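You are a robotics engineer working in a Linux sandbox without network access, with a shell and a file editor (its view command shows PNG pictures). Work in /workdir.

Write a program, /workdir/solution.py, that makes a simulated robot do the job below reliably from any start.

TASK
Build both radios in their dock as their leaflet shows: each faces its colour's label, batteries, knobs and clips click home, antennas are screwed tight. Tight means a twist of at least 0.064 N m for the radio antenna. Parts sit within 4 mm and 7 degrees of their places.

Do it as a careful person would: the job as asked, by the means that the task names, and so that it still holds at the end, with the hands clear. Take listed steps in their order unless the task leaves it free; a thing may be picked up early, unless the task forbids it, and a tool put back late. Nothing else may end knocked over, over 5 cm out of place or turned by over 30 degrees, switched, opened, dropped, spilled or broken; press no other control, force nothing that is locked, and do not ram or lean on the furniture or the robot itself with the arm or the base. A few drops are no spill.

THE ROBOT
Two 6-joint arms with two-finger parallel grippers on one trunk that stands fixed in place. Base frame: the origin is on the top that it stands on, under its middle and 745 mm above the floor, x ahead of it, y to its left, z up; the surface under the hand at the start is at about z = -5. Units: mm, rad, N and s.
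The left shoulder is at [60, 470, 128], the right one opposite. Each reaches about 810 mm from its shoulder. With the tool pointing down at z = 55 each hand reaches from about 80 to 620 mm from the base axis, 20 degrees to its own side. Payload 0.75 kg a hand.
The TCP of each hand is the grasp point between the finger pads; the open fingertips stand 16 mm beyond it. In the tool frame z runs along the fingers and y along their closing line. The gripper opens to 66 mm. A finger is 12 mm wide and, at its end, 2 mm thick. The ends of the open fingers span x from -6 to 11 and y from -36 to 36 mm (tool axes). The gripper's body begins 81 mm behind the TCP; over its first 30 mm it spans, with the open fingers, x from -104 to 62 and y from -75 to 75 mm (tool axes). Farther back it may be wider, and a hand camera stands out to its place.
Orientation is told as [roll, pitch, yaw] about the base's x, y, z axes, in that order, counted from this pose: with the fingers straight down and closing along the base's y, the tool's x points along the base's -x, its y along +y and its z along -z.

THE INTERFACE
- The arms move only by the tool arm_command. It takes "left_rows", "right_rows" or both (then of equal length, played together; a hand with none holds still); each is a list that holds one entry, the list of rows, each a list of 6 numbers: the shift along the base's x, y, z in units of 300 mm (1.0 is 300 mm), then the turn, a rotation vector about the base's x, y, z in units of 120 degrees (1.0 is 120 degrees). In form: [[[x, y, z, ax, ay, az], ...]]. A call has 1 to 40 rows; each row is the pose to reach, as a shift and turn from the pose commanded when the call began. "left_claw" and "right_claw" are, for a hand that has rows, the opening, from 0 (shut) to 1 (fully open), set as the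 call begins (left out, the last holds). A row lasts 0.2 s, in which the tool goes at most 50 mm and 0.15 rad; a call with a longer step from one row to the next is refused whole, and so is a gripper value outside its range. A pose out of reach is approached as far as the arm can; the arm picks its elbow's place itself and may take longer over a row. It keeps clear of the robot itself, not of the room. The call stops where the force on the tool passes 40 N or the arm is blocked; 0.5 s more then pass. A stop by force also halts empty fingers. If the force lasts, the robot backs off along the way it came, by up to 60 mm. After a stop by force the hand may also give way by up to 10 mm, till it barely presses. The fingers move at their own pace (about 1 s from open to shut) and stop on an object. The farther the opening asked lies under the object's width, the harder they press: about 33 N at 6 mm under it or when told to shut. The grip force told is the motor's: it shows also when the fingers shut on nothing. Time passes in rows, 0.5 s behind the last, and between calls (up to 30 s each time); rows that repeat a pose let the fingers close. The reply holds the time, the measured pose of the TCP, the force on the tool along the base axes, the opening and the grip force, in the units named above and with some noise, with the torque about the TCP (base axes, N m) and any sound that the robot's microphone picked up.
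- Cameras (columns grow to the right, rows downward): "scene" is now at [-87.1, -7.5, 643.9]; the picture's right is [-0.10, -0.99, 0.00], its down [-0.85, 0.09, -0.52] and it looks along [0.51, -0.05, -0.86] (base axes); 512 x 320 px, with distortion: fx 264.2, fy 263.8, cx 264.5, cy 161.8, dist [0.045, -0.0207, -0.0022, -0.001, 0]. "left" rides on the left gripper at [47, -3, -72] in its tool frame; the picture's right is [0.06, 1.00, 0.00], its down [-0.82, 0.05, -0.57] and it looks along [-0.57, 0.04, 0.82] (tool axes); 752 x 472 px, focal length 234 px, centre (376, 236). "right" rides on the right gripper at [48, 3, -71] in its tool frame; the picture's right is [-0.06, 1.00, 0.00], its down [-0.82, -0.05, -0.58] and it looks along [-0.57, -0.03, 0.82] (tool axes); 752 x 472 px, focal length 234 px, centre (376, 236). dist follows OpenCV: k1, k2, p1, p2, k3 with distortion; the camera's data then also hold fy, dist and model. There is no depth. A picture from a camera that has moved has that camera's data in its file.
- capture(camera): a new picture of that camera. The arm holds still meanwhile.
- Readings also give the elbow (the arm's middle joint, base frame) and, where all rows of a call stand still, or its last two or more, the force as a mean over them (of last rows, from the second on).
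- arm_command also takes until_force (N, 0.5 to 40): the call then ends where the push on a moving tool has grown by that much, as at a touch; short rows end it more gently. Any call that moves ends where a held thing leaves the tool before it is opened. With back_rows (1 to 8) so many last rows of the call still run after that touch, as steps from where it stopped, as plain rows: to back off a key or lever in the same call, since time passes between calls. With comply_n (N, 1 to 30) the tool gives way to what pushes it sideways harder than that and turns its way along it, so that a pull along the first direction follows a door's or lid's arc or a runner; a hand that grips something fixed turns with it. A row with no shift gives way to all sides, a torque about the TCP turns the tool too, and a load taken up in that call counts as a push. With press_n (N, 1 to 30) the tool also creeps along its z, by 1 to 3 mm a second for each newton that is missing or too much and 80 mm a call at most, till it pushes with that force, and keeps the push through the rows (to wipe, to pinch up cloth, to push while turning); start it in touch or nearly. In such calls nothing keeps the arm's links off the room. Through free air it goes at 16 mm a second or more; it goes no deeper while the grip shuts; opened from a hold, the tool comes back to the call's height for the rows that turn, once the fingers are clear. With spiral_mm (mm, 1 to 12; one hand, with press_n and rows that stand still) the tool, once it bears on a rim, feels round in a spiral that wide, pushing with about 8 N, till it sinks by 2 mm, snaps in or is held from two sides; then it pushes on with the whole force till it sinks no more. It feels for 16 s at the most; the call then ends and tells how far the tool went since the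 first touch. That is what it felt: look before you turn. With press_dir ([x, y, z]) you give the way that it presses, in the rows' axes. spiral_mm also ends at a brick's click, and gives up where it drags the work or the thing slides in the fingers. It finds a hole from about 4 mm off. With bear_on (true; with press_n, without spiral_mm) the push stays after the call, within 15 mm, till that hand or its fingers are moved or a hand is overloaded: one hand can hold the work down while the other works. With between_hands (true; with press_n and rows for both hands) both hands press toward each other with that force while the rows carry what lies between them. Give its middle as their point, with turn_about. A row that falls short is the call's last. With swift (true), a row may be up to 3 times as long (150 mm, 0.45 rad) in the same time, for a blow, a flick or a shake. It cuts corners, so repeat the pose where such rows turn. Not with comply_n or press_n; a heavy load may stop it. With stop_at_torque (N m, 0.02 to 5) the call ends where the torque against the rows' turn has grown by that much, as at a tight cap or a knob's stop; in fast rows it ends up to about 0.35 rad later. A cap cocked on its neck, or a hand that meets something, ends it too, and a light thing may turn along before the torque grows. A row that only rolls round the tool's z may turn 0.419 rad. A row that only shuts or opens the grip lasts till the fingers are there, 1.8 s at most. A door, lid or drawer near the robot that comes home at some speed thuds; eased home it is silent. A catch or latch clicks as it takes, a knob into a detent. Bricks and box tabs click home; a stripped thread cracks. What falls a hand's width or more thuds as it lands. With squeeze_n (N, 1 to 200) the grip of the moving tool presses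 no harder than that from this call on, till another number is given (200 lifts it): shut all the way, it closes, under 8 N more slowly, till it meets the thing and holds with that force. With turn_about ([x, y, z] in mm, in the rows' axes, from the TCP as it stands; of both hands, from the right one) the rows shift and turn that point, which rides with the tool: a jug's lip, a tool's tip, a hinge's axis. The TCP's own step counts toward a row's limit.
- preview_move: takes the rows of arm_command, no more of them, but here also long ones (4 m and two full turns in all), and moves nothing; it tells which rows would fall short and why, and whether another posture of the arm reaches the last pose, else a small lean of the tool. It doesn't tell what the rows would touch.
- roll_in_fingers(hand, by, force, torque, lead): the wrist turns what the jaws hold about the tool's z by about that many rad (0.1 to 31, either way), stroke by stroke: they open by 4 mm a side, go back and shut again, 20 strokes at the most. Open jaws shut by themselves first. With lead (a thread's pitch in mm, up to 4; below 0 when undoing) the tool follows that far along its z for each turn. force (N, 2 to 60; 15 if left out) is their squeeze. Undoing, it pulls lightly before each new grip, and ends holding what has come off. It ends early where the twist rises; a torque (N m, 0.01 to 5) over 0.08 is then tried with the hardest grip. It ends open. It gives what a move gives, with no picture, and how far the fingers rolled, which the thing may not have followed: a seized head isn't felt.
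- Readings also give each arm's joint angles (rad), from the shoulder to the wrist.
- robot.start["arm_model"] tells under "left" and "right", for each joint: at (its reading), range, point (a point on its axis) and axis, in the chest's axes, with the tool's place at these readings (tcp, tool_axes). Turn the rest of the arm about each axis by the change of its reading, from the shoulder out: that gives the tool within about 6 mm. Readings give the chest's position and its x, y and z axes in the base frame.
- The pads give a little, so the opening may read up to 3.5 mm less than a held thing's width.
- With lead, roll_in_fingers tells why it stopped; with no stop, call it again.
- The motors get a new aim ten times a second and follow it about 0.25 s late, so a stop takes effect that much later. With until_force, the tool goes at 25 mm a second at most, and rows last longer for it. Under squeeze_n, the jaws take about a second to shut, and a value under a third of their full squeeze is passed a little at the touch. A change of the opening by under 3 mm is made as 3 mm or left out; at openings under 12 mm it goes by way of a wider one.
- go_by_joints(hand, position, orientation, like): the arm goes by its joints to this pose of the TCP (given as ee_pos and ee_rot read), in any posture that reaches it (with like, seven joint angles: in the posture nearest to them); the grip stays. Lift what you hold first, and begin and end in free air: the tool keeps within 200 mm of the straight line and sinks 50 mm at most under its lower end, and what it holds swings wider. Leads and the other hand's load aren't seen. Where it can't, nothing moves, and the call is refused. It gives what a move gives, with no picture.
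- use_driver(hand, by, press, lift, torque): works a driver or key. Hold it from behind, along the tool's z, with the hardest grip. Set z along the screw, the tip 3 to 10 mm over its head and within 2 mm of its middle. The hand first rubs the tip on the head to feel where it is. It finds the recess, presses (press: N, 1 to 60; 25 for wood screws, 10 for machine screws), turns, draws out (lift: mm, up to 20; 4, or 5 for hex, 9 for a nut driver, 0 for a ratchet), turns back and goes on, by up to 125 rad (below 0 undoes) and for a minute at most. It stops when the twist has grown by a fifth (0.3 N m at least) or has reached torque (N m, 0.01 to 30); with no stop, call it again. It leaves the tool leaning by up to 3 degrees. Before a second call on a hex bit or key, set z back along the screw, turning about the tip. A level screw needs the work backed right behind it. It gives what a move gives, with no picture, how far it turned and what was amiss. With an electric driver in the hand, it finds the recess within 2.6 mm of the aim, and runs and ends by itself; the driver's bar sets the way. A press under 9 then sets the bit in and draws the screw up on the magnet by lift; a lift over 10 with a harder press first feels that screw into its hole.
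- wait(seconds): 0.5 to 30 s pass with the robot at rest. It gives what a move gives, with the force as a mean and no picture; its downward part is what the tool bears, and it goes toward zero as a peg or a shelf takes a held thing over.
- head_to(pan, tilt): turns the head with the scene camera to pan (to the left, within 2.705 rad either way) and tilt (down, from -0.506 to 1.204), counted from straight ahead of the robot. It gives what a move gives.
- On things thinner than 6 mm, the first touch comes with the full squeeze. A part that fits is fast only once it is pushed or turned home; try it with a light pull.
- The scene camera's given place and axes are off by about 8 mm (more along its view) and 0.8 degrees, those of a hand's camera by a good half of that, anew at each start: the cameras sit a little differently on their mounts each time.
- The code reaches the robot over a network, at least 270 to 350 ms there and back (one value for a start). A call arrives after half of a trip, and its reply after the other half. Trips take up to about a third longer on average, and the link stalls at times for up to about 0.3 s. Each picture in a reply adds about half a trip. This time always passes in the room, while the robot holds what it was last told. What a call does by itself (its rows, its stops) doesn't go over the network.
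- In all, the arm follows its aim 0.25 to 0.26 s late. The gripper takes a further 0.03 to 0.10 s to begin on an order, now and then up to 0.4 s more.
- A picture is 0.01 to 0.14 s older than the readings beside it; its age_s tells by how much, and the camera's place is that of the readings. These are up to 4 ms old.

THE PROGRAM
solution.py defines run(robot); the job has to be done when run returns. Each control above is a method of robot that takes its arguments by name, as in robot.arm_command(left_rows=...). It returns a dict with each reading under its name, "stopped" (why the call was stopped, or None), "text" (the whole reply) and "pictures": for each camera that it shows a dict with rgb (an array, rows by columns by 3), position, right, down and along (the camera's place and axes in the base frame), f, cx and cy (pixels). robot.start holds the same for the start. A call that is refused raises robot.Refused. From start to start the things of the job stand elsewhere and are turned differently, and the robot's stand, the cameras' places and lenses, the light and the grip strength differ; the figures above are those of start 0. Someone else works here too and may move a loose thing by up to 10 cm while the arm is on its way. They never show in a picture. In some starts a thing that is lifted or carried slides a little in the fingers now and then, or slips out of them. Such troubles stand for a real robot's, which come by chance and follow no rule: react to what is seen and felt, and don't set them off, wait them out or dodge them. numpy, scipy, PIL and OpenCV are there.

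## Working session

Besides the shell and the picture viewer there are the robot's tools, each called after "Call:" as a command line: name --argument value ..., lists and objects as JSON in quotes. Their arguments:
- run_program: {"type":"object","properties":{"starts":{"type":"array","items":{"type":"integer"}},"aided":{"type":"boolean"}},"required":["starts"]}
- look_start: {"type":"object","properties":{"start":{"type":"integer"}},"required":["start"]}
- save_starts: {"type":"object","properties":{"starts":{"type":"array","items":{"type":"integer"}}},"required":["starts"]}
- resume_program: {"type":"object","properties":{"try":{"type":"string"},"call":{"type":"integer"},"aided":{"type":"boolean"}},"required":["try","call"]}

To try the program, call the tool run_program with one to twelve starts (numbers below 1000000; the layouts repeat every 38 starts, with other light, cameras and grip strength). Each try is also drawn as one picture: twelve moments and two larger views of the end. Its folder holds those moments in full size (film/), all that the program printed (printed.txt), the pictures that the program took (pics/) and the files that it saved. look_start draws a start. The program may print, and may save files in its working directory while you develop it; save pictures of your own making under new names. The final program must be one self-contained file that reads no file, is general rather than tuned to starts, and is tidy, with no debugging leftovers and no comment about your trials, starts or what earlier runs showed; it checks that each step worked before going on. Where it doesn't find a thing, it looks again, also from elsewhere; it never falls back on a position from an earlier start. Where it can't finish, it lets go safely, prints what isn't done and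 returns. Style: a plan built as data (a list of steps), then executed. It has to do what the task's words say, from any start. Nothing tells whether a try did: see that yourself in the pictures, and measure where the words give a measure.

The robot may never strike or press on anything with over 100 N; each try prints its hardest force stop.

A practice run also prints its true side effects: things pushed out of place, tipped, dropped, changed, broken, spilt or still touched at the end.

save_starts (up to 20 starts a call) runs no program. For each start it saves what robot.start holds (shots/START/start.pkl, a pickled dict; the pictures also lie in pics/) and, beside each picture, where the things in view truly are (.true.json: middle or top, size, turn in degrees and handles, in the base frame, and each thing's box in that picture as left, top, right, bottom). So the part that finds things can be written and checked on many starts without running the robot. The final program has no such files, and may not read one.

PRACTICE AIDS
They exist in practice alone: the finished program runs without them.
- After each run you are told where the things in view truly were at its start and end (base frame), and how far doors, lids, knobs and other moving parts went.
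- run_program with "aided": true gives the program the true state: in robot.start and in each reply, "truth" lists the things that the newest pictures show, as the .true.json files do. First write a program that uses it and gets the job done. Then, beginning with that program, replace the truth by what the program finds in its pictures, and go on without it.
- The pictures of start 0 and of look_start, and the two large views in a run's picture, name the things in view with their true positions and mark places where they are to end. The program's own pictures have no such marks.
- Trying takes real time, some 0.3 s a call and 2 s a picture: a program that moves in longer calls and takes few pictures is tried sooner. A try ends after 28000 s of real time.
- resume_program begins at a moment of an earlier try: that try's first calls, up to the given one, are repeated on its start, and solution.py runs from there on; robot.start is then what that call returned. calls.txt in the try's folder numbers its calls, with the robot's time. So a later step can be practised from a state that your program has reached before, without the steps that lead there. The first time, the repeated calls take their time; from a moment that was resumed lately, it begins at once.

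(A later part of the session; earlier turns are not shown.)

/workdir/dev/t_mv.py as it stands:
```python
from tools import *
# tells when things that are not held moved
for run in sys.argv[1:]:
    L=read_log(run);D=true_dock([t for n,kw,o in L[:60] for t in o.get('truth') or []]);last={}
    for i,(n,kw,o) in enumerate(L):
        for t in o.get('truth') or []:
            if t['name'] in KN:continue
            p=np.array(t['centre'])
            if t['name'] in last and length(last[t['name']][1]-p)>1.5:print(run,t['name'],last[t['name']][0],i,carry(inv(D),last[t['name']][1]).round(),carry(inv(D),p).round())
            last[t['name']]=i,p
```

View /workdir/pics/a.png

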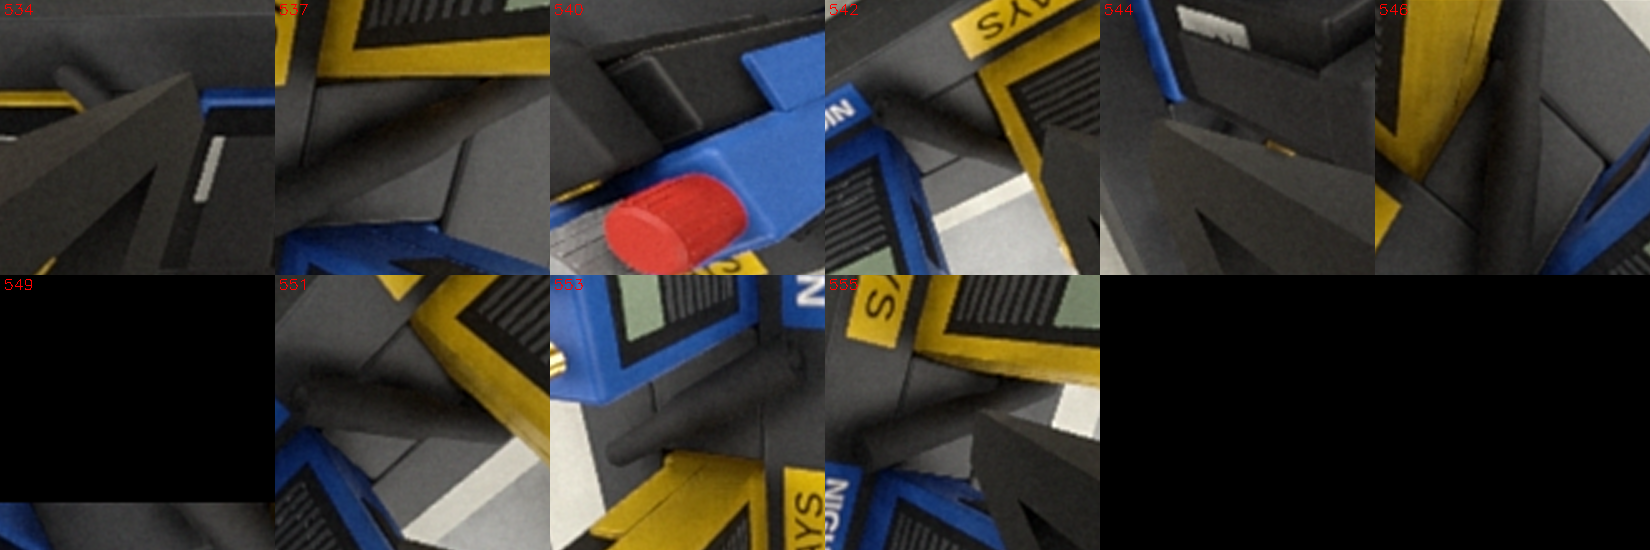

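```bash
cd /workdir; ls; ls dev src; wc -l src/*; df -h . | tail -1; cat dev/mk.sh dev/clean.sh dev/rep.sh
```

```text
dev
pics
runs
shots
solution.py
src
start0
dev:
both.sh
cal0.py
cal2.pkl
cal22.pkl
cal4.pkl
calib.pkl
clean.sh
crops.py
ed.py
fing0.py
kin0.py
lib.py
lib0.py
mk.sh
mk0.sh
model0.py
mont.py
plot.py
rep.sh
rep2.sh
rs.sh
t_21.py
t_29.py
t_a.py
t_cmd.py
t_conf.py
t_det.py
t_early.py
t_fit.py
t_fv.py
t_fw.py
t_g.py
t_g2.py
t_g3.py
t_g4.py
t_g5.py
t_g6.py
t_g7.py
t_gc.py
t_gc2.py
t_inhand.py
t_ins.py
t_k.py
t_l.py
t_l2.py
t_lay.py
t_m.py
t_mkb.py
t_mv.py
t_n.py
t_n2.py
t_o.py
t_p.py
t_plan.py
t_r.py
t_rec.py
t_ref.py
t_sag.py
t_slip.py
t_slip2.py
t_v.py
t_w.py
t_way.py
tab.py
tools.py
top.py
vis0.py
vs.py
x1.py
x2.py
x_aid.py
x_drop.py
x_guard.py
x_survey.py

src:
a_geometry.py
b_shapes.py
c_vision.py
d_arm.py
e_room.py
f_finding.py
g_bench.py
h_planning.py
i_skills.py
j_job.py
   203 src/a_geometry.py
   119 src/b_shapes.py
   214 src/c_vision.py
   232 src/d_arm.py
   146 src/e_room.py
   245 src/f_finding.py
   331 src/g_bench.py
   157 src/h_planning.py
   241 src/i_skills.py
   104 src/j_job.py
  1992 total
/dev/vda        252G   17G   65G  21% /
#!/bin/sh
# usage: mk.sh [extra files]; builds dev/lib.py (library) and solution.py (library + extras)
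cd /workdir; cat src/*.py > dev/lib.py; cat src/*.py "$@" > solution.py
#!/bin/sh
# builds the final solution.py without the debugging lines
cd /workdir; cat src/*.py | grep -v '# DEBUG$' | python -c "
import sys,re
s=sys.stdin.read()
s=s.replace('''    except Setback as setback:
        free_hand''','''    except Setback:
        free_hand''')
s=re.sub(r'\n{4,}','\n\n\n',s)
open('solution.py','w').write(s)"
python -c "import ast;ast.parse(open('/workdir/solution.py').read())"; wc -l solution.py
#!/bin/sh
cd /workdir; for r in runs/$1_*; do echo "--- $r $(grep -c '^==' $r/trace.txt) moves $(grep twists $r/trace.txt | cut -c9- | tr -d '\n')"; grep -E '^!!|shoved|FAILED|DONE|\[[0-9]+ ' $r/trace.txt | grep -v -E 'stops so far: [0-9]*, the hardest at [0-9]* N$|heard: snap$|torque grew|^!!.*stopped in' | cut -c1-110 | head -${N:-14}; done; python dev/t_mv.py $(cd runs; ls -d $1_*)
```

```bash
cd /workdir; cat src/f_finding.py src/g_bench.py
```

```text
# ---------------------------------------------------------------- finding things in pictures

CIRCLE = rot(Z * np.linspace(0, 2 * np.pi, 16, False)[:, None]) @ X


def ink_masks(view):
    """Which pixels show each ink, judged against the colour of the bright ground."""
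    red, green, blue = np.moveaxis(cv2.GaussianBlur(view.rgb, (0, 0), .6) / view.white, 2, 0)
    masks = {YELLOW: (np.minimum(red, green * 1.15) - blue > .1 + .25 * red) & (green > .62 * red) & (green < 1.05 * red),
             BLUE: (blue - red > .09 + .3 * blue) & (blue > 1.12 * green),
             RED: (red - np.maximum(green, blue) > .07 + .3 * red) & (green - blue < .17 * red)}
    masks[DARK] = (np.maximum(np.maximum(red, green), blue) < .5) & ~(masks[YELLOW] | masks[BLUE] | masks[RED])
    return masks


def evidence(view, ink, known):
    """A picture that is 1 where the ink shows apart from the known things, 0 where it can't be told, else below 0."""
    masks = ink_masks(view)
    shown = masks[ink] & (view.blind == 0)
    unknown = view.blind | view.cover([thing for thing in known if thing is not BOARD and thing.shape is not LEAFLET], 2)
    if ink == DARK:
        unknown |= view.cover([thing for thing in known if thing.shape is LEAFLET], 2) & shown
        unknown |= view.cover([thing for thing in known if thing.shape in (TRUNK, ARM_BASE)], 7)
        shown &= unknown == 0
    elif ink != RED:
        unknown |= masks[DARK] & (cv2.dilate(shown.astype(np.uint8), np.ones((25, 25), np.uint8)) > 0)
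    holes, _ = ndimage.label(~shown & (unknown == 0))
    small = np.bincount(holes.ravel()) < 2500
    unknown |= small[holes]
    shown |= small[holes] & ndimage.binary_fill_holes(shown)
    away = cv2.distanceTransform(((unknown == 0) & ~shown).astype(np.uint8), cv2.DIST_L2, 3)
    return shown - np.minimum(away, 6) / 3


def ground_under(points):
    """The height of the dock's pockets, its top, the board or the table under these points."""
    x, y = np.abs(points[..., 0]), points[..., 1]
    levels = [(np.abs(x - 50) < 31) & (np.abs(y) < 23), (x < 98) & (np.abs(y) < 53), (x < 380) & (np.abs(y - 10) < 120)]
    return np.select(levels, [POCKET_Z, DOCK_TOP, 0], TABLE_Z)


def resting(shape, turns, spots):
    """The poses in which the shape, so turned, rests with its middle over these spots."""
    frames = pose((spots - turns @ shape.middle) * (1, 1, 0), turns)
    points = carry(frames, shape.points)
    return pose(Z * (ground_under(points) - points[..., 2]).max(-1, keepdims=True)) @ frames


def lattice(low, high, spacing):
    return np.stack(np.meshgrid(*[np.arange(a, b, spacing, np.float32) for a, b in zip(low, high)], indexing="ij"), -1)


def agreement(clues, points):
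    """How well the views agree (1 at best) that these points lie in the ink; a clue is a view and its evidence."""
    votes = np.zeros((2,) + points.shape[:-1], np.float32)
    for view, image in clues:
        vote = sample(image, view.project(points), True, 0)
        weight = np.minimum(1, (330 / length(points - view.eye)) ** 3)
        votes += weight * vote, weight * (vote != 0)
    return votes[0] / (votes[1] + .5)


def inked_patches(clues, area):
    """Groups of points of the ground, 3 mm apart, above which the ink shows; the largest first."""
    points = lattice(*area, 3)
    points[..., 2] = ground_under(points)
    filled = np.max([agreement(clues, points + Z * height) for height in (7, 16, 32)], 0) > .3
    labels, _ = ndimage.label(ndimage.binary_dilation(filled))
    sizes = np.bincount(labels[filled])
    return [points[filled & (labels == k)] for k in np.argsort(-sizes)[:14] if sizes[k] > 6]


def turns_of(kind, spacing):
    """Turns by which a part may lie, with headings so many degrees apart, and how unlikely each is."""
    if kind.round:
        tilts = [(X * 0, 0), (X * 90, 0), (X * 60, .1)] + ([] if kind in KNOBS else [(X * 105, .1), (X * 30, .1)])
    else:
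        tilts = [(X * tilt, 0) for tilt in {*kind.rests, 0, 90, 180}] + [(Y * 90, 0), (Y * -90, 0)]
        tilts += [(axis * tilt, .1) for axis in (X, Y) for tilt in (-140, -110, -70, -45, -20, 20, 40, 60, 110, 140)]
    for tilt, penalty in tilts:
        circle = 1 if kind.round and tilt[0] == 0 else 180 if kind in KNOBS and tilt[0] == 90 else 360
        for heading in range(0, circle, spacing):
            yield rot(Z * heading * DEG) @ rot(tilt * DEG), penalty


def rough_poses(kind, patch, clues, count):
    """Poses of a part's middle, resting on the patch, in which the part lies best within its ink."""
    shape, found = kind.shape, []
    low, high = patch.min(0) - shape.radius * np.array([1.6, 1.6, .1]), patch.max(0) + 1.8 * shape.radius
    spacing = max(shape.radius / 20, np.prod(high - low) ** (1 / 3) / 60)
    volume = np.pad(agreement(clues, lattice(low, high, spacing)), 1, constant_values=-2)
    points = .95 * (DICE.permutation(shape.points)[:80] - shape.middle)
    for turn, penalty in turns_of(kind, 15):
        spots = DICE.choice(patch, 50)
        for scatter in (.3, .12, .04):
            spots = spots + DICE.normal(size=(50, 3)) * (1, 1, 0) * scatter * shape.radius
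            placed = spots[:, None] + points @ turn.T
            placed[..., 2] += (ground_under(placed) - placed[..., 2]).max(1, keepdims=True) + 1
            cells = np.clip(((placed - low) / spacing + 1.5).astype(int), 0, np.array(volume.shape) - 1)
            merits = volume[cells[..., 0], cells[..., 1], cells[..., 2]].mean(1)
            spots = spots[merits.argmax()]
            if merits.max() < -.6:
                break
        found.append((merits.max() - penalty, turn, spots))
    found.sort(key=lambda one: -one[0])
    chosen = []
    for merit, turn, spot in found:
        frame = resting(shape, turn, spot) @ pose(shape.middle)
        if merit < max(-.1, found[0][0] - .6) or len(chosen) == count:
            break
        if all(length(change(frame, other)[3:]) > 32 * DEG for other in chosen):
            chosen.append(frame)
    return chosen


def sharpened(kind, middle, views, things):
    """Shifts a rough pose of a part's middle to where its outline shows best. Returns how well, and the part."""
    part = Part(kind, middle @ pose(-kind.shape.middle), views)
    marks = []
    for view in views:
        points, out, inks, weight = view.outline(part, things)
        if len(points) > 5:
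            chosen = DICE.choice(len(points), 50, p=weight / weight.sum())
            marks.append((view, carry(inv(middle), points[chosen]), out[chosen], inks[chosen], weight.sum()))

    def merit(frames, blur):
        total = sum(size * view.contrast(view.project(carry(frames, points)), out, inks, blur).mean(-1)
                    for view, points, out, inks, size in marks)
        return total / sum(mark[-1] for mark in marks)

    if not marks:
        return 0, part
    if kind in KNOBS:
        grid = pose(lattice((-12, -12, 0), (13, 13, 1), 1.5).reshape(-1, 3)) @ middle
        middle = hunt(grid[merit(grid, 1.5).argmax()], doubt(1, (3, 3, 7)), merit, (1, 1), 100)
    else:
        middle = hunt(middle, doubt(kind.shape.radius * np.array([.1, .1, .07]), 7), merit, (6, 6, 4, 4, 2, 2), 160)
    part.pose = middle @ pose(-kind.shape.middle)
    return merit(middle, 1), part


def clearness(part, views, things):
    """The contrast along the part's outline, summed over the views, and how much outline there is."""
    total = np.zeros(2)
    for view in views:
        points, out, inks, weight = view.outline(part, things)
        if len(points):
            total += weight @ view.contrast(view.project(points), out, inks, 1.5), weight.sum()
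    return total


def off_grey(knob, views):
    """By how much the colour of a knob's upper side is not a middling grey."""
    ring = knob.middle + Z * (7 + 4 * knob.pose[2, 2] ** 2) + 5 * CIRCLE
    colours = [np.median(sample(view.rgb, view.project(ring)), 0) / view.white for view in views if view.shows(ring).any()]
    colour = np.median(colours or [X], 0)
    return max(abs(colour.mean() - .73) - .2, 0) + max(np.ptp(colour) / colour.mean() - .12, 0)


def hole_on_top(knob):
    """Whether the views show the knob's dark hole at the end that is taken for its top; negative if at the other."""
    vote = 0.0
    for view, (s, height) in itertools.product(knob.views, ((-1, 0), (1, knob.shape.high[2]))):
        inner, outer = (carry(knob.pose, CIRCLE * radius + Z * height) for radius in (1.5, 5.6))
        ray = view.eye - inner.mean(0)
        facing = s * unit(ray) @ knob.pose[:3, 2]
        if facing > .25 and view.shows(outer).all():
            inside, around = (np.median(sample(view.rgb, view.project(points)).max(1)) + 5.0 for points in (inner, outer))
            vote += s * np.clip(.82 - inside / around, -.18, .18) * (facing * 300 / length(ray)) ** 2
    return vote


def peaks(values, width, count):
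    """The indices of the highest local maxima, highest first."""
    places = np.argwhere(values == ndimage.maximum_filter(values, width))
    return places[np.argsort(-values[tuple(places.T)])[:count]]


def find_dock(view):
    """The pose of the robot's base in the dock's frame, from a view whose pose is in the base frame; or None."""
    in_base, light = view.pose, view.rgb.mean(2)
    darker = cv2.GaussianBlur(light, (0, 0), view.f / 10) - cv2.GaussianBlur(light, (0, 0), view.f / 16)
    spots = [spot for spot in view.on_level(peaks(darker, 31, 12)[:, ::-1], 30) if spot[0] > 100 and length(spot) < 600]
    best = 0, in_base
    for heading, spot in itertools.product(sorted(range(-180, 180, 15), key=abs), spots[:3]):
        view.pose = inv(pose(spot * (1, 1, 0), rot(Z * (heading - 90) * DEG))) @ in_base
        lever = np.eye(6)
        lever[:3, 3:] = np.cross(view.eye, np.eye(3))
        share = locate_camera(view, lever @ doubt((14, 10, 10), (1, 1, 6)) @ lever.T)
        best = max(best, (share, view.pose), key=lambda found: found[0])
        if share > .8:
            break
    share, view.pose = best
    turn = rot(Z * change(in_base, view.pose)[5])
    return pose(view.eye - turn @ in_base[:3, 3], turn) if share > .6 else None


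def leaflet_lines(columns):
    """The level and the upright lines that frame a leaflet's pictures: points on them and on either side."""
    foot, up = SHEET[:2].mean(0), unit(SHEET[3] - SHEET[0])
    level = [foot + x * X + v * up for v in (9, 97, 185, 270) for x in range(-180, 181, 15)]
    upright = [foot + x * X + v * up for x in np.linspace(-201, 201, columns + 1) for v in range(15, 270, 12)]
    return [np.array([points + by * across for by in (0, -5, 5)]) for points, across in ((level, up), (upright, X))]


def place_leaflet(leaflet, views):
    """Moves a leaflet to where the views show the thin lines of its grid."""
    views = sorted(views, key=lambda view: -view.shows(carry(leaflet.pose, LEAFLET.points)).sum())[:10]
    lights = [np.where(view.blind, np.nan, view.tone).astype(np.float32) for view in views]

    def search(start, lines, *ranges):
        x, y, turn = np.array(list(itertools.product(*ranges))).T[..., None]
        frames, merits = start @ pose(x * X + y * Y, rot(turn * DEG * Z)), 0
        points = carry(frames, lines.reshape(-1, 3))
        for view, light in zip(views, lights):
            tones = sample(light, view.project(points), True, np.nan).reshape(len(frames), 3, -1)
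            depth = tones[:, 1:].min(1) - tones[:, 0] - np.abs(tones[:, 1] - tones[:, 2]) / 2
            merits += np.nansum(np.clip(depth, -.01, .04), 1)
        return merits.max(), frames[merits.argmax()]

    found, (_, rough) = [], search(leaflet.pose, leaflet_lines(1)[0], (0,), range(-40, 121, 2), np.arange(-15, 15, .7))
    for columns in (3, 4, 5):
        lines = np.hstack(leaflet_lines(columns))
        _, frame = search(rough, lines, range(-80, 81, 2), (-3, 0, 3), (0,))
        found.append(search(frame, lines, range(-3, 4), range(-4, 5), np.arange(-1, 1.1, .25)))
    leaflet.pose = max(found, key=lambda one: one[0])[1]


def faint_spots(views, known, area):
    """Places on the ground where the views, laid over each other, show something of a knob's size."""
    points = lattice(*area, 1.5)[:, :, 0]
    points[..., 2] = ground_under(points) + 8
    total = np.zeros((2,) + points.shape[:2], np.float32)
    for view in views:
        pixels = view.project(points)
        hidden = view.blind | view.cover([BOARD_RIM] + [thing for thing in known if thing is not BOARD], 2)
        hidden |= view.cover([thing for thing in known if thing.shape in (TRUNK, ARM_BASE)], 7)
        free, tone = 1 - sample(hidden, pixels, False, 1).astype(np.float32), sample(view.tone, pixels)
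        fine, coarse = (cv2.GaussianBlur(tone * free, (0, 0), blur) / (cv2.GaussianBlur(free, (0, 0), blur) + 1e-6) for blur in (.8, 2))
        weight = free * np.minimum(3, (280 / length(points - view.eye)) ** 4)
        total += weight * np.tanh(25 * (fine - coarse)), weight
    unrest = cv2.blur(np.abs(total[0]) / (total[1] + .7), (13, 13))
    return [points[i, j] for i, j in peaks(cv2.GaussianBlur(unrest, (0, 0), 2), 17, int(np.sqrt(unrest.size) / 30) + 1)]


# ---------------------------------------------------------------- what the robot knows

TABLE_AREA = (-560, -320, 0), (560, 290, 1)
SLOTS = np.array([(s * x, 70, 8.0) for s in SIDES for x in (261, 279)])
HOLDERS = {ANTENNAS: [pose((s * 345, 70, 0)) for s in SIDES]}


def inside(spot, area):
    return all(area[0][k] < spot[k] < area[1][k] for k in (0, 1))


def around(spot, reach):
    return (spot[0] - reach, spot[1] - reach, 0), (spot[0] + reach, spot[1] + reach, 1)


class Bench:
    """The arms, the things on the table and the pictures taken of them."""

    def __init__(self, robot, needed=()):
        self.robot, self.arms = robot, [Arm(robot, side) for side in SIDES]
        self.leaflets = [Thing(LEAFLET, pose((side * 270, 250, TABLE_Z))) for side in SIDES]
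        self.scenery, self.parts, self.views = FIXTURES + self.leaflets, [], []
        self.radios, self.needed, self.lost_at = {}, list(needed), None
        self.overview, self.barred = None, []  # the head's view; tool poses that could not be reached
        self.losses = 0  # how often a part was lost since one was last found where it was expected

    def other(self, arm):
        return self.arms[arm.side < 0]

    def things(self, *apart):
        return [thing for thing in self.scenery + self.parts if thing not in apart]

    def obstacles(self, arm, *apart):
        return self.things(arm.load, *apart) + arm_as_things(self.other(arm))

    def seat(self, step):
        return self.radios.get(step.side, DOCK).pose @ pose(step.seat)

    def forget(self, part):
        self.parts.remove(part)
        self.lost_at, self.views, self.losses = part.middle if self.losses % 3 < 2 else None, [], self.losses + 1

    def confirm(self, part, view):
        """Brings a part's pose up to date by a new view; a part that is not there any more is forgotten."""
        part.views = part.views[:4] + [view]
        self.refit(part, part.views, pose(part.middle), doubt((2, 2, .3), (.7, .7, 4)))
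< truncated lines 294-310 >
...elf, arm, goal, gap=None):
        balls = hand_balls(max(arm.gap, gap or 0), arm.load and arm.load.shape, arm.grasp)
        way = find_way(arm, goal, balls, self.obstacles(arm))
        if way is None:
            raise Setback("no free way for the %s arm" % arm.name)
        arm.follow(arm.paced(way), gap, dwell=2)

    def withdraw(self, arm):
        if np.abs(arm.joints - arm.rest).max() > .1:
            self.travel(arm, arm.rest)

    @contextmanager
    def trying(self, tool):
        """Bars a tool pose from later plans if what is done with it ends in a setback."""
        self.barred.append(tool)
        yield
        self.barred.pop()

    def reach(self, arm, tool, gap=None):
        self.withdraw(self.other(arm))
        with self.trying(tool):
            self.travel(arm, np.clip(arm.model.joints(arm.eased(tool)), LOWEST - .05, HIGHEST + .05), gap)

    def find_bearings(self):
        for arm in self.arms:
            arm.follow(arm.paced([arm.rest]), OPEN)
        for pan, tilt in ((0, 1), (.35, .9), (-.35, .9), (0, .7), (0, 1.2)):
            picture = self.robot.capture(camera="scene")["pictures"]["scene"]
            self.overview = View(picture, camera_pose(picture))
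            base = find_dock(self.overview)
            if base is not None:
                break
            self.robot.head_to(pan=pan, tilt=tilt)
        else:
            raise Setback("the dock was not found")
        self.scenery.append(Thing(TRUNK, base))
        for arm in self.arms:
            arm.model = Calibration(base @ arm.shoulder, arm.mount)
            arm.base = Thing(ARM_BASE, arm.model.shoulder())
            self.scenery.append(arm.base)

    def look(self, arm):
        view = arm.capture()
        if arm.load:
            arm.load.pose = arm.tool @ inv(arm.grasp)
        view.share = locate_camera(view, arm.model.camera_doubt(arm.joints), self.parts)
        if view.share > .5:
            arm.model.add(arm.joints, view.pose, fixture_pull(view, self.parts, 2))
            arm.base.pose = arm.model.shoulder()
        self.views.append(view)
        return view

    def refit(self, part, views, pivot, spread, reach=12):
        """Lays a part on the views' edges, so many pixels off at most; its spread is about the pivot pose.

        Returns the share of its outline that fits.
        """
        before, things = part.pose, self.things()
        attached, axes = inv(pivot) @ before, np.kron(np.eye(2), pivot[:3, :3])
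        spread, outlines = axes @ spread @ axes.T, [view.outline(part, things) for view in views]
        ballots = [view.ballot(outline, pivot[:3, 3], reach) for view, outline in zip(views, outlines) if len(outline[0])]

        def merit(frames, slack):
            steps = change(pivot, frames)
            return sum(count(steps, slack) for count in ballots) - .5 * (steps @ np.linalg.inv(spread) * steps).sum(1)

        def pull(frame, reach):
            part.pose = frame @ attached
            return sum(view.pull(view.outline(part, things), frame[:3, 3], reach) for view in views)

        start = hunt(pivot, 2 * spread, merit, (4, 3, 3, 2, 2))
        part.pose = settle(start, pull, (4, 3, 2, 2), spread, pivot) @ attached
        if part.kind.round:
            part.pose = pose(part.pose[:3, 3], rot(swing(before[:3, 2], part.pose[:3, 2])) @ before[:3, :3])
        return self.share(part, views)

    def share(self, part, views):
        return share_of(sum(view.support(view.outline(part, self.things())) for view in views))

    def identify(self, kind, middles, views):
        """The part that these rough poses of its middle lead to, and how clearly the views show it (0 to 1)."""
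        things = self.things()
        guesses = sorted((sharpened(kind, middle, views[:5], things) for middle in middles), key=lambda guess: -guess[0])
        parts = [part for merit, part in guesses[:3] if merit > .1]
        if not parts:
            return 0, None
        if not kind.round:
            parts += [Part(kind, parts[0].pose, views).flip(axis) for axis in (X, Y, Z)]
        for part in parts:
            self.refit(part, views, pose(part.middle), doubt(2, 1.5 if kind in KNOBS else 5), 8)
        part = max(parts, key=lambda part: clearness(part, views, things) @ (1, -.4))
        contrast, amount = clearness(part, views, things)
        score = contrast / (amount + part.shape.radius / 2)
        return (score + self.share(part, views)) / 2 - off_grey(part, views) if kind is GREY_KNOBS else score, part

    def missing(self):
        wanted = Counter(self.needed)
        wanted.subtract(part.kind for part in self.loose())
        return [kind for kind, count in wanted.items() if count > 0]

    def loose(self):
        return [part for part in self.parts if part not in self.radios.values()]

    def has_room(self, part):
        points, others = carry(part.pose, part.shape.points), [other for other in self.parts if other is not part]
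        depths = [points[:, 2] - ground_under(points)] + [thing.distance(points) for thing in self.things(part, DOCK)]
        return (points[:, 2].min() > TABLE_Z - 3.5 and all(np.mean(depth < -2) < .2 for depth in depths)
                and all(part.distance(other.middle) > 0 < other.distance(part.middle) for other in others))

    def find_by_ink(self, ink, area):
        """Guesses, each a score and a part, at the missing parts of this ink."""
        clues = [(view, evidence(view, ink, self.things())) for view in self.views]
        for patch in inked_patches(clues, area):
            def worth(clue):
                told = sample(clue[1], clue[0].project(patch + 15 * Z), True, 0) != 0
                return told.mean() / length(clue[0].eye - patch.mean(0)) ** 2

            near, guesses = sorted(clues, key=worth, reverse=True)[:8], [(0, None)]
            for kind in self.missing():
                if kind.ink == ink and 9 * len(patch) > kind.footprint / 3 and guesses[-1][0] < .7:
                    middles = [holder @ pose(kind.shape.middle) for holder in HOLDERS.get(kind, []) * 2
                               if length(patch - holder[:3, 3]).min() < 15]
                    guesses.append(self.identify(kind, middles + rough_poses(kind, patch, near, 10), [view for view, _ in near[:6]]))
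            yield max(guesses, key=lambda guess: guess[0])

    def find_grey(self, area):
        """Guesses at the grey knobs, which hardly differ from the ground."""
        turns = [rot(Z * heading * DEG) @ rot(X * 90 * DEG) for heading in range(0, 180, 20)] + [np.eye(3)]
        for spot in faint_spots(self.views, self.things(), area) + [spot for spot in SLOTS if inside(spot, area)]:
            near = [view for view in sorted(self.views, key=lambda view: length(view.eye - spot))
                    if view.shows(spot) and in_sight(view.eye, spot, self.things())][:6]
            middles = resting(GREY_KNOB, np.array(turns), spot) @ pose(GREY_KNOB.middle)
            if BOARD_RIM.distance(spot * (1, 1, 0)) < 15:
                middles = [*middles, *[pose(spot * (1, 1, 0) + Z, rot(Z * heading * DEG) @ rot(X * tilt * DEG))
                                       for tilt in (55, 90) for heading in range(0, 360 if tilt < 90 else 180, 30)]]
            yield self.identify(GREY_KNOBS, middles, near)

    def detect(self, area, least=.45):
        """Looks for the missing parts in the views at hand; clear finds are taken first, as they may hide others."""
        for ink, clear in ((YELLOW, .58), (BLUE, .58), (RED, .58), (DARK, .7), (GREY, .55)):
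            while any(kind.ink == ink for kind in self.missing()):
                known, guesses = len(self.parts), self.find_grey(area) if ink == GREY else self.find_by_ink(ink, area)
                for score, part in sorted(guesses, key=lambda guess: -guess[0]):
                    bar = least if len(self.parts) == known and ink != GREY else clear
                    if part:  # DEBUG
                        part.score = score, self.share(part, part.views)  # DEBUG
                        debug_guess(self, part, score > bar and part.kind in self.missing() and self.has_room(part))  # DEBUG
                    if score > bar and part.kind in self.missing() and self.has_room(part):
                        self.parts.append(part.flip(X) if part.kind in KNOBS and hole_on_top(part) > 0 else part)
                        part.doubtful = (ink == GREY or score < clear or self.share(part, part.views) < .84
                                         or (part.kind in KNOBS and hole_on_top(part) > -.2))
                if len(self.parts) == known:
                    break

    def viewpoints(self, arm, points, lowest):
        """Free postures from which the hand's camera looks down on the points, and how well each shows each point."""
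        low, high = points.min(0) - 120, points.max(0) + 120
        lean = rot(DICE.normal(size=(2000, 3)) * (.25, .25, 0))
        tools = pose(DICE.uniform((*low[:2], lowest), (*high[:2], 215), (2000, 3)),
                     lean @ rot(Z * DICE.uniform(-np.pi, np.pi, (2000, 1))) @ DOWN)
        joints = arm.model.joints(tools[lean[:, 2, 2] > .87])
        joints = np.vstack([joints[within_limits(joints)], arm.rest])
        room = arm_room(arm, joints, hand_balls(OPEN), self.obstacles(arm), 35)
        joints = joints[room >= room.max()]
        probe = View(self.robot.start["pictures"][arm.name], arm.mount)
        probe.blind = probe.cover(fingers_at(np.eye(4), OPEN), 25)
        probe.blind[:30] = probe.blind[:, :60] = probe.blind[:, -60:] = 1
        cameras = arm.model.camera(joints)
        nearness = np.minimum(1, (lowest + 90) / length(points - cameras[:, None, :3, 3]))
        return joints, probe.shows(carry(arm.mount @ inv(cameras), points)) * nearness ** 3

    def tour(self, arm, joints, worth, count):
        """Looks from those of the postures that together show the most."""
        seen, novelty, views = np.zeros(worth.shape[1]), np.ones(len(joints)), []
        self.withdraw(self.other(arm))
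        for _ in range(2 * count):
            best = np.argmax(novelty * (worth / (.5 + seen) ** 2).sum(1))
            novelty = np.minimum(novelty, length(joints - joints[best]))
            with suppress(Setback):
                self.travel(arm, joints[best], OPEN)
                views.append(self.look(arm))
                seen += worth[best]
            if len(views) == count:
                return views
        raise Setback("the %s arm finds no place to look from" % arm.name)

    def sweep(self, arm, area, count, lowest=190):
        return self.tour(arm, *self.viewpoints(arm, lattice(*area, 40).reshape(-1, 3), lowest), count)

    def inspect(self, part):
        """Looks at a doubtful part from close by and from several sides, and makes it out anew."""
        arm, spot, things = self.arms[int(part.middle[0] > 0)], part.middle, self.things(part)
        joints, worth = self.viewpoints(arm, spot[None], 85)
        best = np.argsort(-worth[:, 0])[:120]
        eyes = arm.model.camera(joints[best])[:, :3, 3]
        free = np.array([[in_sight(eye, spot, things)] for eye in eyes])
        facing = unit(eyes - spot) @ part.pose[:3, :3] * (.7, .7, 1.3)
        self.tour(arm, joints[best], worth[best] * free * np.maximum(np.c_[facing, -facing], 0) ** 2, 3)
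        self.parts.remove(part)
        known = len(self.parts)
        self.views += [view for view in part.views if view not in self.views]
        self.detect(around(spot, part.shape.radius + 15))
        for found in self.parts[known:]:
            found.doubtful = False

    def search_dock(self, step):
        """Looks for the step's part on the dock and in its seat, where only its outline tells it from what lies behind."""
        kind, shape = step.kind, step.kind.shape
        views = self.sweep(self.arms[step.side > 0], around((0, 0), 81), 6, 130)
        spots = lattice((-90, -40, 0), (91, 41, 1), 20).reshape(-1, 3)
        frames = [frame for turn, penalty in turns_of(kind, 30) if not penalty for frame in resting(shape, turn, spots)]
        frames = [frame for frame in frames if self.has_room(Part(kind, frame))]
        frames += [self.seat(step) @ pose(Z * height) for height in np.linspace(0, step.mouth, 9)]
        score, part = self.identify(kind, np.array(frames) @ pose(shape.middle), views)
        if part:  # DEBUG
            part.score = score, self.share(part, part.views)  # DEBUG
            trace("  on dock", len(frames), float(score))  # DEBUG
            debug_guess(self, part, score > .5 and self.has_room(part))  # DEBUG
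        if score > .5 and self.has_room(part):
            self.parts.append(part)

    def get(self, step):
        """A loose part for the step: one on the dock, else if possible one on its side. Looks for those that are lost."""
        searches = 0
        for _ in range(14):
            parts = [part for part in self.loose() if part.kind is step.kind]
            if self.lost_at is not None:
                spot, self.lost_at = self.lost_at, None
                self.sweep(self.arms[int(spot[0] > 0)], around(spot, 121), 5, 150)
                self.detect(around(spot, 230))
                if step.kind in self.missing() and DOCK.distance(spot * (1, 1, 0)) < 80:
                    self.search_dock(step)
            elif parts:
                part = max(parts, key=lambda part: (ground_under(part.middle) > 0, part.middle[0] * step.side))
                if not part.doubtful:
                    return part
                self.inspect(part)
            elif searches < 3:
                searches += 1
                self.views = []
                for arm in self.arms:
                    self.sweep(arm, around((arm.side * 260, -10), 261), 6 + 2 * searches, 170)
                self.detect(TABLE_AREA)
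        raise Setback("no %s was found" % step.kind.name)

    def see_fingers(self, arm, views):
        """Calibrates the camera's mount by the fingers, which stand out in the mean of the views."""
        view = View(self.robot.start["pictures"][arm.name], arm.model.mount())
        view.rgb, fingers = np.mean([v.rgb for v in views], 0).astype(np.uint8), fingers_at(np.eye(4), OPEN)

        def pull(mount, reach):
            view.pose = mount
            return view.pull(view.outlines(fingers), view.eye, reach) * np.r_[np.ones(6), -1]

        mount = settle(view.pose, pull, (14, 10, 7, 5, 3, 2, 2), arm.model.spread[12:, 12:] + doubt(.5, .2))
        arm.model.add_fingers(mount, pull(mount, 2))
        blind = view.cover(fingers, 4)
        for view in views:
            view.blind = blind

    def survey(self):
        for arm in self.arms:
            views = self.sweep(arm, around((0, 0), 61), 3) + self.sweep(arm, around((arm.side * 240, -10), 221), 7)
            self.see_fingers(arm, views)
        for leaflet in self.leaflets:
            place_leaflet(leaflet, [self.overview, *self.views])
        self.detect(TABLE_AREA)
```

```bash
cd /workdir; sed -n 45,68p src/g_bench.py; cat src/h_planning.py src/j_job.py
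```

```text
    def confirm(self, part, view):
        """Brings a part's pose up to date by a new view; a part that is not there any more is forgotten."""
        part.views = part.views[:4] + [view]
        self.refit(part, part.views, pose(part.middle), doubt((2, 2, .3), (.7, .7, 4)))
        (contrast, amount), share = clearness(part, [view], self.things()), self.share(part, [view])
        debug_view(self, view, part, share)  # DEBUG
        trace("  confirm", float(contrast / (amount + .01)), float(amount), float(hole_on_top(part)) if part.kind in KNOBS else "")  # DEBUG
        if part.kind in KNOBS and hole_on_top(part) > .05:
            part.flip(X).doubtful = share < .4
            raise Setback("the %s lies the other way round" % part.kind.name)
        least_share, least_contrast = .4 if self.losses else .6, .27 if part.kind is GREY_KNOBS else .35
        if amount > 8 and (share < least_share or contrast < least_contrast * amount):
            self.forget(part)
            raise Setback("the %s is not where it was" % part.kind.name)
        self.losses = 0

    def is_free(self, part, frame):
        points = carry(frame, part.shape.points)
        return all(other.distance(points).min() > 2 for other in self.parts if other is not part)

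    def travel(self, arm, goal, gap=None):
        balls = hand_balls(max(arm.gap, gap or 0), arm.load and arm.load.shape, arm.grasp)
        way = find_way(arm, goal, balls, self.obstacles(arm))
        if way is None:


# ---------------------------------------------------------------- choosing grasps

STAND_OFF, LIFT = 50.0, 45.0
REGRASP_COST = 12.0
SPINS = spin(Z * np.arange(0, 360, 15)[:, None] * DEG)
SPOTS = [(x, y, 0) for x in range(-350, 351, 25) for y in range(-90, 111, 20)]
HOOKS = [pose((s * 325, -30, 7), rot(Z * turn)) @ pose(Y * 2) for s in SIDES for turn in (0, np.pi)]
SKEWS = pose(PINCH, rot(np.array(list(itertools.product((0, -12, 12, -24, 24), [0], (0, -18, 18)))) * DEG)) @ pose(-PINCH)
SEAT, PARK, RESCUE, SHOVE = range(4)  # what a move is for
Move = namedtuple("Move", "cost arm grip start end purpose")


def backed(tool, by):
    return tool @ pose(-Z * by)


def lifted(tool, by):
    return pose(Z * by) @ tool


def likenesses(kind, frame):
    """The poses in which a part fills the same room as in this one; the first has a round part's x level."""
    if not kind.round:
        return frame[None]
    axis = frame[:3, 2]
    across = unit(np.cross(Z if abs(axis[2]) < .98 else Y, axis))
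    return pose(frame[:3, 3], np.stack([across, np.cross(axis, across), axis], 1)) @ SPINS


def parking_poses(bench, part, count, rests):
    """Free places where a part can be put down, tilted as in one of the rests; the same ones are tried each time."""
    dice, shape, things = np.random.default_rng(count), part.shape, bench.things(part)
    between_arms = [(x, y, z) for x in range(-60, 61, 20) for y, z in ((-88, 0), (-165, TABLE_Z), (-200, TABLE_Z))]
    turns = dice.choice(SPINS[:, :3, :3], 8 * count) @ dice.choice(rests, 8 * count)
    frames = resting(shape, turns, dice.choice(SPOTS + between_arms * 4, 8 * count))
    points = carry(frames, shape.points)
    on_board = BOARD.distance(points * (1, 1, 0) - 5 * Z)
    level = ((on_board < -3).all(1) | (on_board > 10).all(1)) & (ground_under(points) <= 0).all(1)
    frames = frames[level & (room_for(points + Z * 12, 0, things, 11) >= 11)][:count]
    hooks = [hook for hook in HOOKS if part.kind is CLIPS and bench.is_free(part, hook)]
    return np.array([*frames, *hooks])


def access_costs(bench, arm, tools, width, opening, part):
    """For each tool pose, how awkward it is to come open along the fingers and leave shut upward; inf if impossible."""
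    costs = np.full(len(tools), np.inf)
    alive = np.flatnonzero(within_limits(arm.model.joints(tools))) if len(tools) else []
    if not len(alive):
        return costs
    tools, things = tools[alive], bench.things(part)
    away = arm.eased(np.array([backed(tools, 20), backed(tools, STAND_OFF), lifted(tools, LIFT)]))
    joints = arm.model.joints(np.array([tools, *away]))
    room = np.where(within_limits(joints).all(0) & (np.abs(joints - joints[0]).max((0, 2)) < .8), 8.0, 0)
    for station, gap in ((0, opening), (0, width), (1, opening), (2, opening), (3, width)):
        free = room > 1
        if free.any():
            room[free] = np.minimum(room[free], arm_room(arm, joints[station, free], hand_balls(gap), things, 8))
    slack = np.maximum(np.minimum(joints - LOWEST, HIGHEST - joints).min((0, 2)), 0)
    awkward = 5 / np.maximum(room - .7, .1) + .15 / (slack + .08) + (1 + tools[:, 2, 2]) * 2 + 1 / joints[0, :, 2] ** 2
    for barred in bench.barred:
        awkward += 20 * np.exp(-length(change(barred, tools) / np.repeat([90, .3], 3)) ** 2)
    costs[alive] = np.where((room > 1) & (awkward < 40), awkward, np.inf)
    return costs


def hold_costs(bench, part, frames, lean=78):
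    """The cost of holding the part at each of these poses, with each arm, by each grip; the tool leans so far at most."""
    poses, widths, openings, own_costs = (np.array(column) for column in zip(*part.kind.grips))
    tools = frames[:, None] @ poses
    usable = (-tools[..., 2, 2] > np.cos(lean * DEG)) & (np.abs(tools[..., 2, 1]) < (.3 if part.kind.round else .75))
    costs = np.full((len(frames), 2, len(poses)), np.inf)
    for (k, arm), (width, opening) in itertools.product(enumerate(bench.arms), set(zip(widths, openings))):
        chosen = usable & (widths == width) & (openings == opening)
        costs[:, k][chosen] = access_costs(bench, arm, tools[chosen], width, opening, part)
    return costs + own_costs + 4 * np.abs(tools[:, None, :, 2, 1])


def next_grasp(bench, part, goal):
    """The first move of the best chain of grasps that ends with the part set straight down at the goal, if any."""
    starts, goals = likenesses(part.kind, part.pose), likenesses(part.kind, goal)
    taking, finishing = hold_costs(bench, part, starts), 3 * hold_costs(bench, part, goals, 8)
    if not np.isfinite(taking).any():
        return []
    for count in (0, 120, 600):
        ends, leaving = goals, finishing
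        if count:
            stops = parking_poses(bench, part, count, [rot(X * tilt * DEG) for tilt in part.kind.rests[:1] * 2 + part.kind.rests])
            ends, stopping = np.concatenate([goals, stops]), hold_costs(bench, part, stops)
            for _ in range(4):
                onward = (stopping + leaving.min(0)).min((1, 2), keepdims=True)
                leaving = np.concatenate([finishing, stopping + onward + REGRASP_COST])
            leaving[len(goals):] += (length(stops[:, :3, 3] - part.middle) / 80)[:, None, None]
        totals = taking.min(0) + leaving.min(0)
        if np.isfinite(totals).any():
            a, g = np.unravel_index(totals.argmin(), totals.shape)
            start, end, grip = taking[:, a, g].argmin(), leaving[:, a, g].argmin(), part.kind.grips[g]
            return [Move(taking[start, a, g], bench.arms[a], grip, starts[start], ends[end], SEAT if end < len(goals) else PARK)]
    return []


def rescues(bench, part):
    """Moves that take a hemmed-in part askew and put it down in the open, lying as it does."""
    frames, stops = likenesses(part.kind, part.pose), parking_poses(bench, part, 60, [part.pose[:3, :3]])
    onward = cramp(bench, part, stops) + length(stops[:, :3, 3] - part.middle) / 80
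    for arm, (width, opening) in itertools.product(bench.arms, {grip[1:3] for grip in part.kind.grips}):
        poses = np.array([grip.pose for grip in part.kind.grips if grip[1:3] == (width, opening)])
        tools = (frames[:, None, None] @ poses[:, None] @ SKEWS).reshape(-1, 4, 4)
        costs = np.resize(15 * length(rotvec(SKEWS[:, :3, :3])), len(tools)) + width / 8 + 36 / (opening - width)
        usable = (np.abs(tools[:, 2, 1]) < .45) & (tools[:, 2, 2] < -.5)
        tools, costs = tools[usable], costs[usable] + access_costs(bench, arm, tools[usable], width, opening, part)
        if np.isfinite(costs).any():
            grip = Grip(inv(part.pose) @ tools[costs.argmin()], width + 2.5, opening, 0)
            ending = onward + access_costs(bench, arm, stops @ grip.pose, width, opening, part)
            yield Move(costs.min() + ending.min() / 2, arm, grip, part.pose, stops[ending.argmin()], RESCUE)


def cramp(bench, part, frames):
    """How hard it is to take the part at each of these poses."""
    return np.minimum(np.sort(hold_costs(bench, part, frames).reshape(len(frames), -1))[:, :12], 40).mean(1)


def shoves(bench, part):
    """Moves by which the shut fingers can push a hemmed-in part; the freer it comes, the less they cost."""
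    things, points = bench.things(part), carry(part.pose, part.shape.points)
    centre, bottom = points.mean(0), points[:, 2].min()
    for heading in range(0, 360, 20):
        ahead, aside, _ = rot(Z * heading * DEG).T
        behind = np.max((centre - points) @ ahead - 3 * np.maximum(np.abs((centre - points) @ aside) - 5, 0))
        tips = centre * (1, 1, 0) + DICE.uniform((behind + 4, bottom + 5), (behind + 20, bottom + 9), (700, 2)) @ [-ahead, Z]
        turns = rot(DICE.normal(size=(700, 3)) * (.45, .45, 0)) @ rot(Z * DICE.uniform(-np.pi, np.pi, (700, 1))) @ DOWN
        tools = (pose(tips, turns) @ pose((-PAD_X, 0, -TIP_Z)))[turns[:, 2, 2] < -.5]
        starting = [access_costs(bench, arm, tools, 0, 0, None) for arm in bench.arms]
        for distance in (33, 58, 90) if np.isfinite(starting).any() else ():
            way = pose(np.linspace(0, distance, 9)[:, None] * ahead)
            room, end = room_for(carry(way, points + 6 * Z), 0, things, 4), carry(way[-1], centre)
            if room.min() < min(room[0] - 1, 2):
                break
            cost = cramp(bench, part, likenesses(part.kind, way[-2] @ part.pose)[:1])[0] + distance / 20
            cost += 8 * (ground_under(end) < bottom - 5) + length(np.abs(end[:2]) - (200, 0)) / 40
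            for arm, costs in zip(bench.arms, starting):
                best = np.argsort(costs)[:30]
                totals = cost + costs[best] + sum(access_costs(bench, arm, way[k] @ tools[best], 0, 0, part) for k in (2, 5, 8)) / 2
                grip = Grip(inv(part.pose) @ tools[best[totals.argmin()]], 0, 0, 0)
                yield Move(totals.min(), arm, grip, part.pose, way[-1] @ part.pose, SHOVE)


def next_move(bench, part, goal):
    """An easy grasp if there is one; else the least awkward of a grasp, a rescue and a shove."""
    moves = next_grasp(bench, part, goal)
    if not moves or moves[0].cost > 16:
        moves += [move for move in (*rescues(bench, part), *shoves(bench, part)) if move.cost < np.inf]
    if not moves:
        bench.forget(part)
        raise Setback("there is no way to take the " + part.kind.name)
    return min(moves, key=lambda move: move.cost)


# ---------------------------------------------------------------- the job

PATIENCE = 8  # setbacks in one step
# seat: in the radio's frame, or in the dock's for a body; mouth: how far above it the part begins to be guided
Step = namedtuple("Step", "kind side seat mouth back fasten")
PLAN = [Step(YELLOW_BODY, -1, (-50, 0, POCKET_Z), 22, 0, set_down),
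        Step(BLUE_BODY, 1, (50, 0, POCKET_Z), 22, 0, set_down),
        *[Step(BATTERIES, side, (0, 10, 26), 59, 1, click_home) for side in SIDES],
        *[Step(GREY_KNOBS, side, (0, -9, 110), 8, 0, click_home) for side in SIDES],
        *[Step(RED_KNOBS, side, (19.3, -9, 110), 8, 0, click_home) for side in SIDES],
        *[Step(CLIPS, side, (0, 13, 49), 7, .5, click_home) for side in SIDES],
        *[Step(ANTENNAS, side, (-19.3, -9, 110), 9, 0, screw_tight) for side in SIDES]]


def check_clicks(bench, arm, part, step):
    """Presses on the radio's parts, the newest first, while one has not clicked or has popped out again."""
    wanted = step.fasten is click_home
    bench.parts.remove(part)
    try:
        for other in PLAN[PLAN.index(step)::-1]:
            if other.side == step.side and other.fasten is click_home and arm.clicks < wanted:
                press_on_top(bench, arm, other)
    finally:
        bench.parts.append(part)
    if arm.clicks < wanted:
        raise Setback("the %s did not click home" % step.kind.name)


def check_seated(bench, arm, part, step):
    """Looks whether the part sits in its place, and counts it as built in."""
    view, host = bench.look(arm), bench.radios.get(step.side)
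    if host:
        bench.refit(host, [view], host.pose, PLAY_IN_DOCK)
    part.pose = bench.seat(step)
    share = bench.refit(part, [view], part.pose, doubt(1, 1) if host else PLAY_IN_DOCK)
    debug_view(bench, view, part, share)  # DEBUG
    off = change(bench.seat(step), part.pose)
    if host:
        host.shape = host.shape.joined(part.shape, step.seat)
        bench.parts.remove(part)
    elif share > .5 and length(off[:3]) < 4 and length(off[3:]) < 6 * DEG:
        bench.radios[step.side] = part
    else:
        raise Setback("the %s does not sit in the dock" % part.kind.name)
    bench.needed.remove(step.kind)


def advance(bench, step):
    """Moves the step's part once: into its place, or to where it can be taken better. Returns whether it is built in."""
    part = bench.get(step)
    move = next_move(bench, part, bench.seat(step))
    trace("==", step.kind.name, step.side, move.arm.name, float(move.cost), "last" if move.purpose == SEAT else move.end[:3, 3], move.end[:3, 2], "lean", [round(np.arccos(-.99999 * (f @ move.grip.pose)[2, 2]) / DEG) for f in (move.start, move.end)], move.grip[1:], ["", "", "SKEW", "SHOVE"][move.purpose])  # DEBUG
    try:
        if move.purpose == SHOVE:
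            shove(bench, part, move)
        elif move.purpose == SEAT:
            take(bench, part, move)
            step.fasten(bench, move, step, insert(bench, part, move, step))
            check_clicks(bench, move.arm, part, step)
            check_seated(bench, move.arm, part, step)
        else:
            take(bench, part, move)
            park(bench, part, move)
        part.doubtful = move.purpose in (SHOVE, RESCUE)
    except Setback as setback:
        trace("!", str(setback))  # DEBUG
        free_hand(bench, part, move)
        raise
    return move.purpose == SEAT


def carry_out(bench, step):
    """Does one step, with new attempts after setbacks."""
    troubles = []
    for _ in range(24):
        try:
            if advance(bench, step):
                return
        except Setback as setback:
            troubles.append(str(setback))
            trace("!!", troubles[-1])  # DEBUG
            if len(troubles) == PATIENCE:
                break
    raise Setback(troubles[-1] if troubles else "the %s could not be turned the right way" % step.kind.name)


def run(robot):
    bench, to_do = Bench(robot, [step.kind for step in PLAN]), list(PLAN)
    try:
        bench.find_bearings()
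        bench.survey()
        while to_do:
            carry_out(bench, to_do[0])
            to_do.pop(0)
        print("Both radios are built.")
    except Setback as setback:
        names = ["%s (%s radio)" % (step.kind.name, "yellow" if step.side < 0 else "blue") for step in to_do]
        print("Stopped: %s. Not done: %s." % (setback, ", ".join(names)))
    for arm in bench.arms:
        if arm.model:
            with suppress(Setback):
                bench.withdraw(arm)
```

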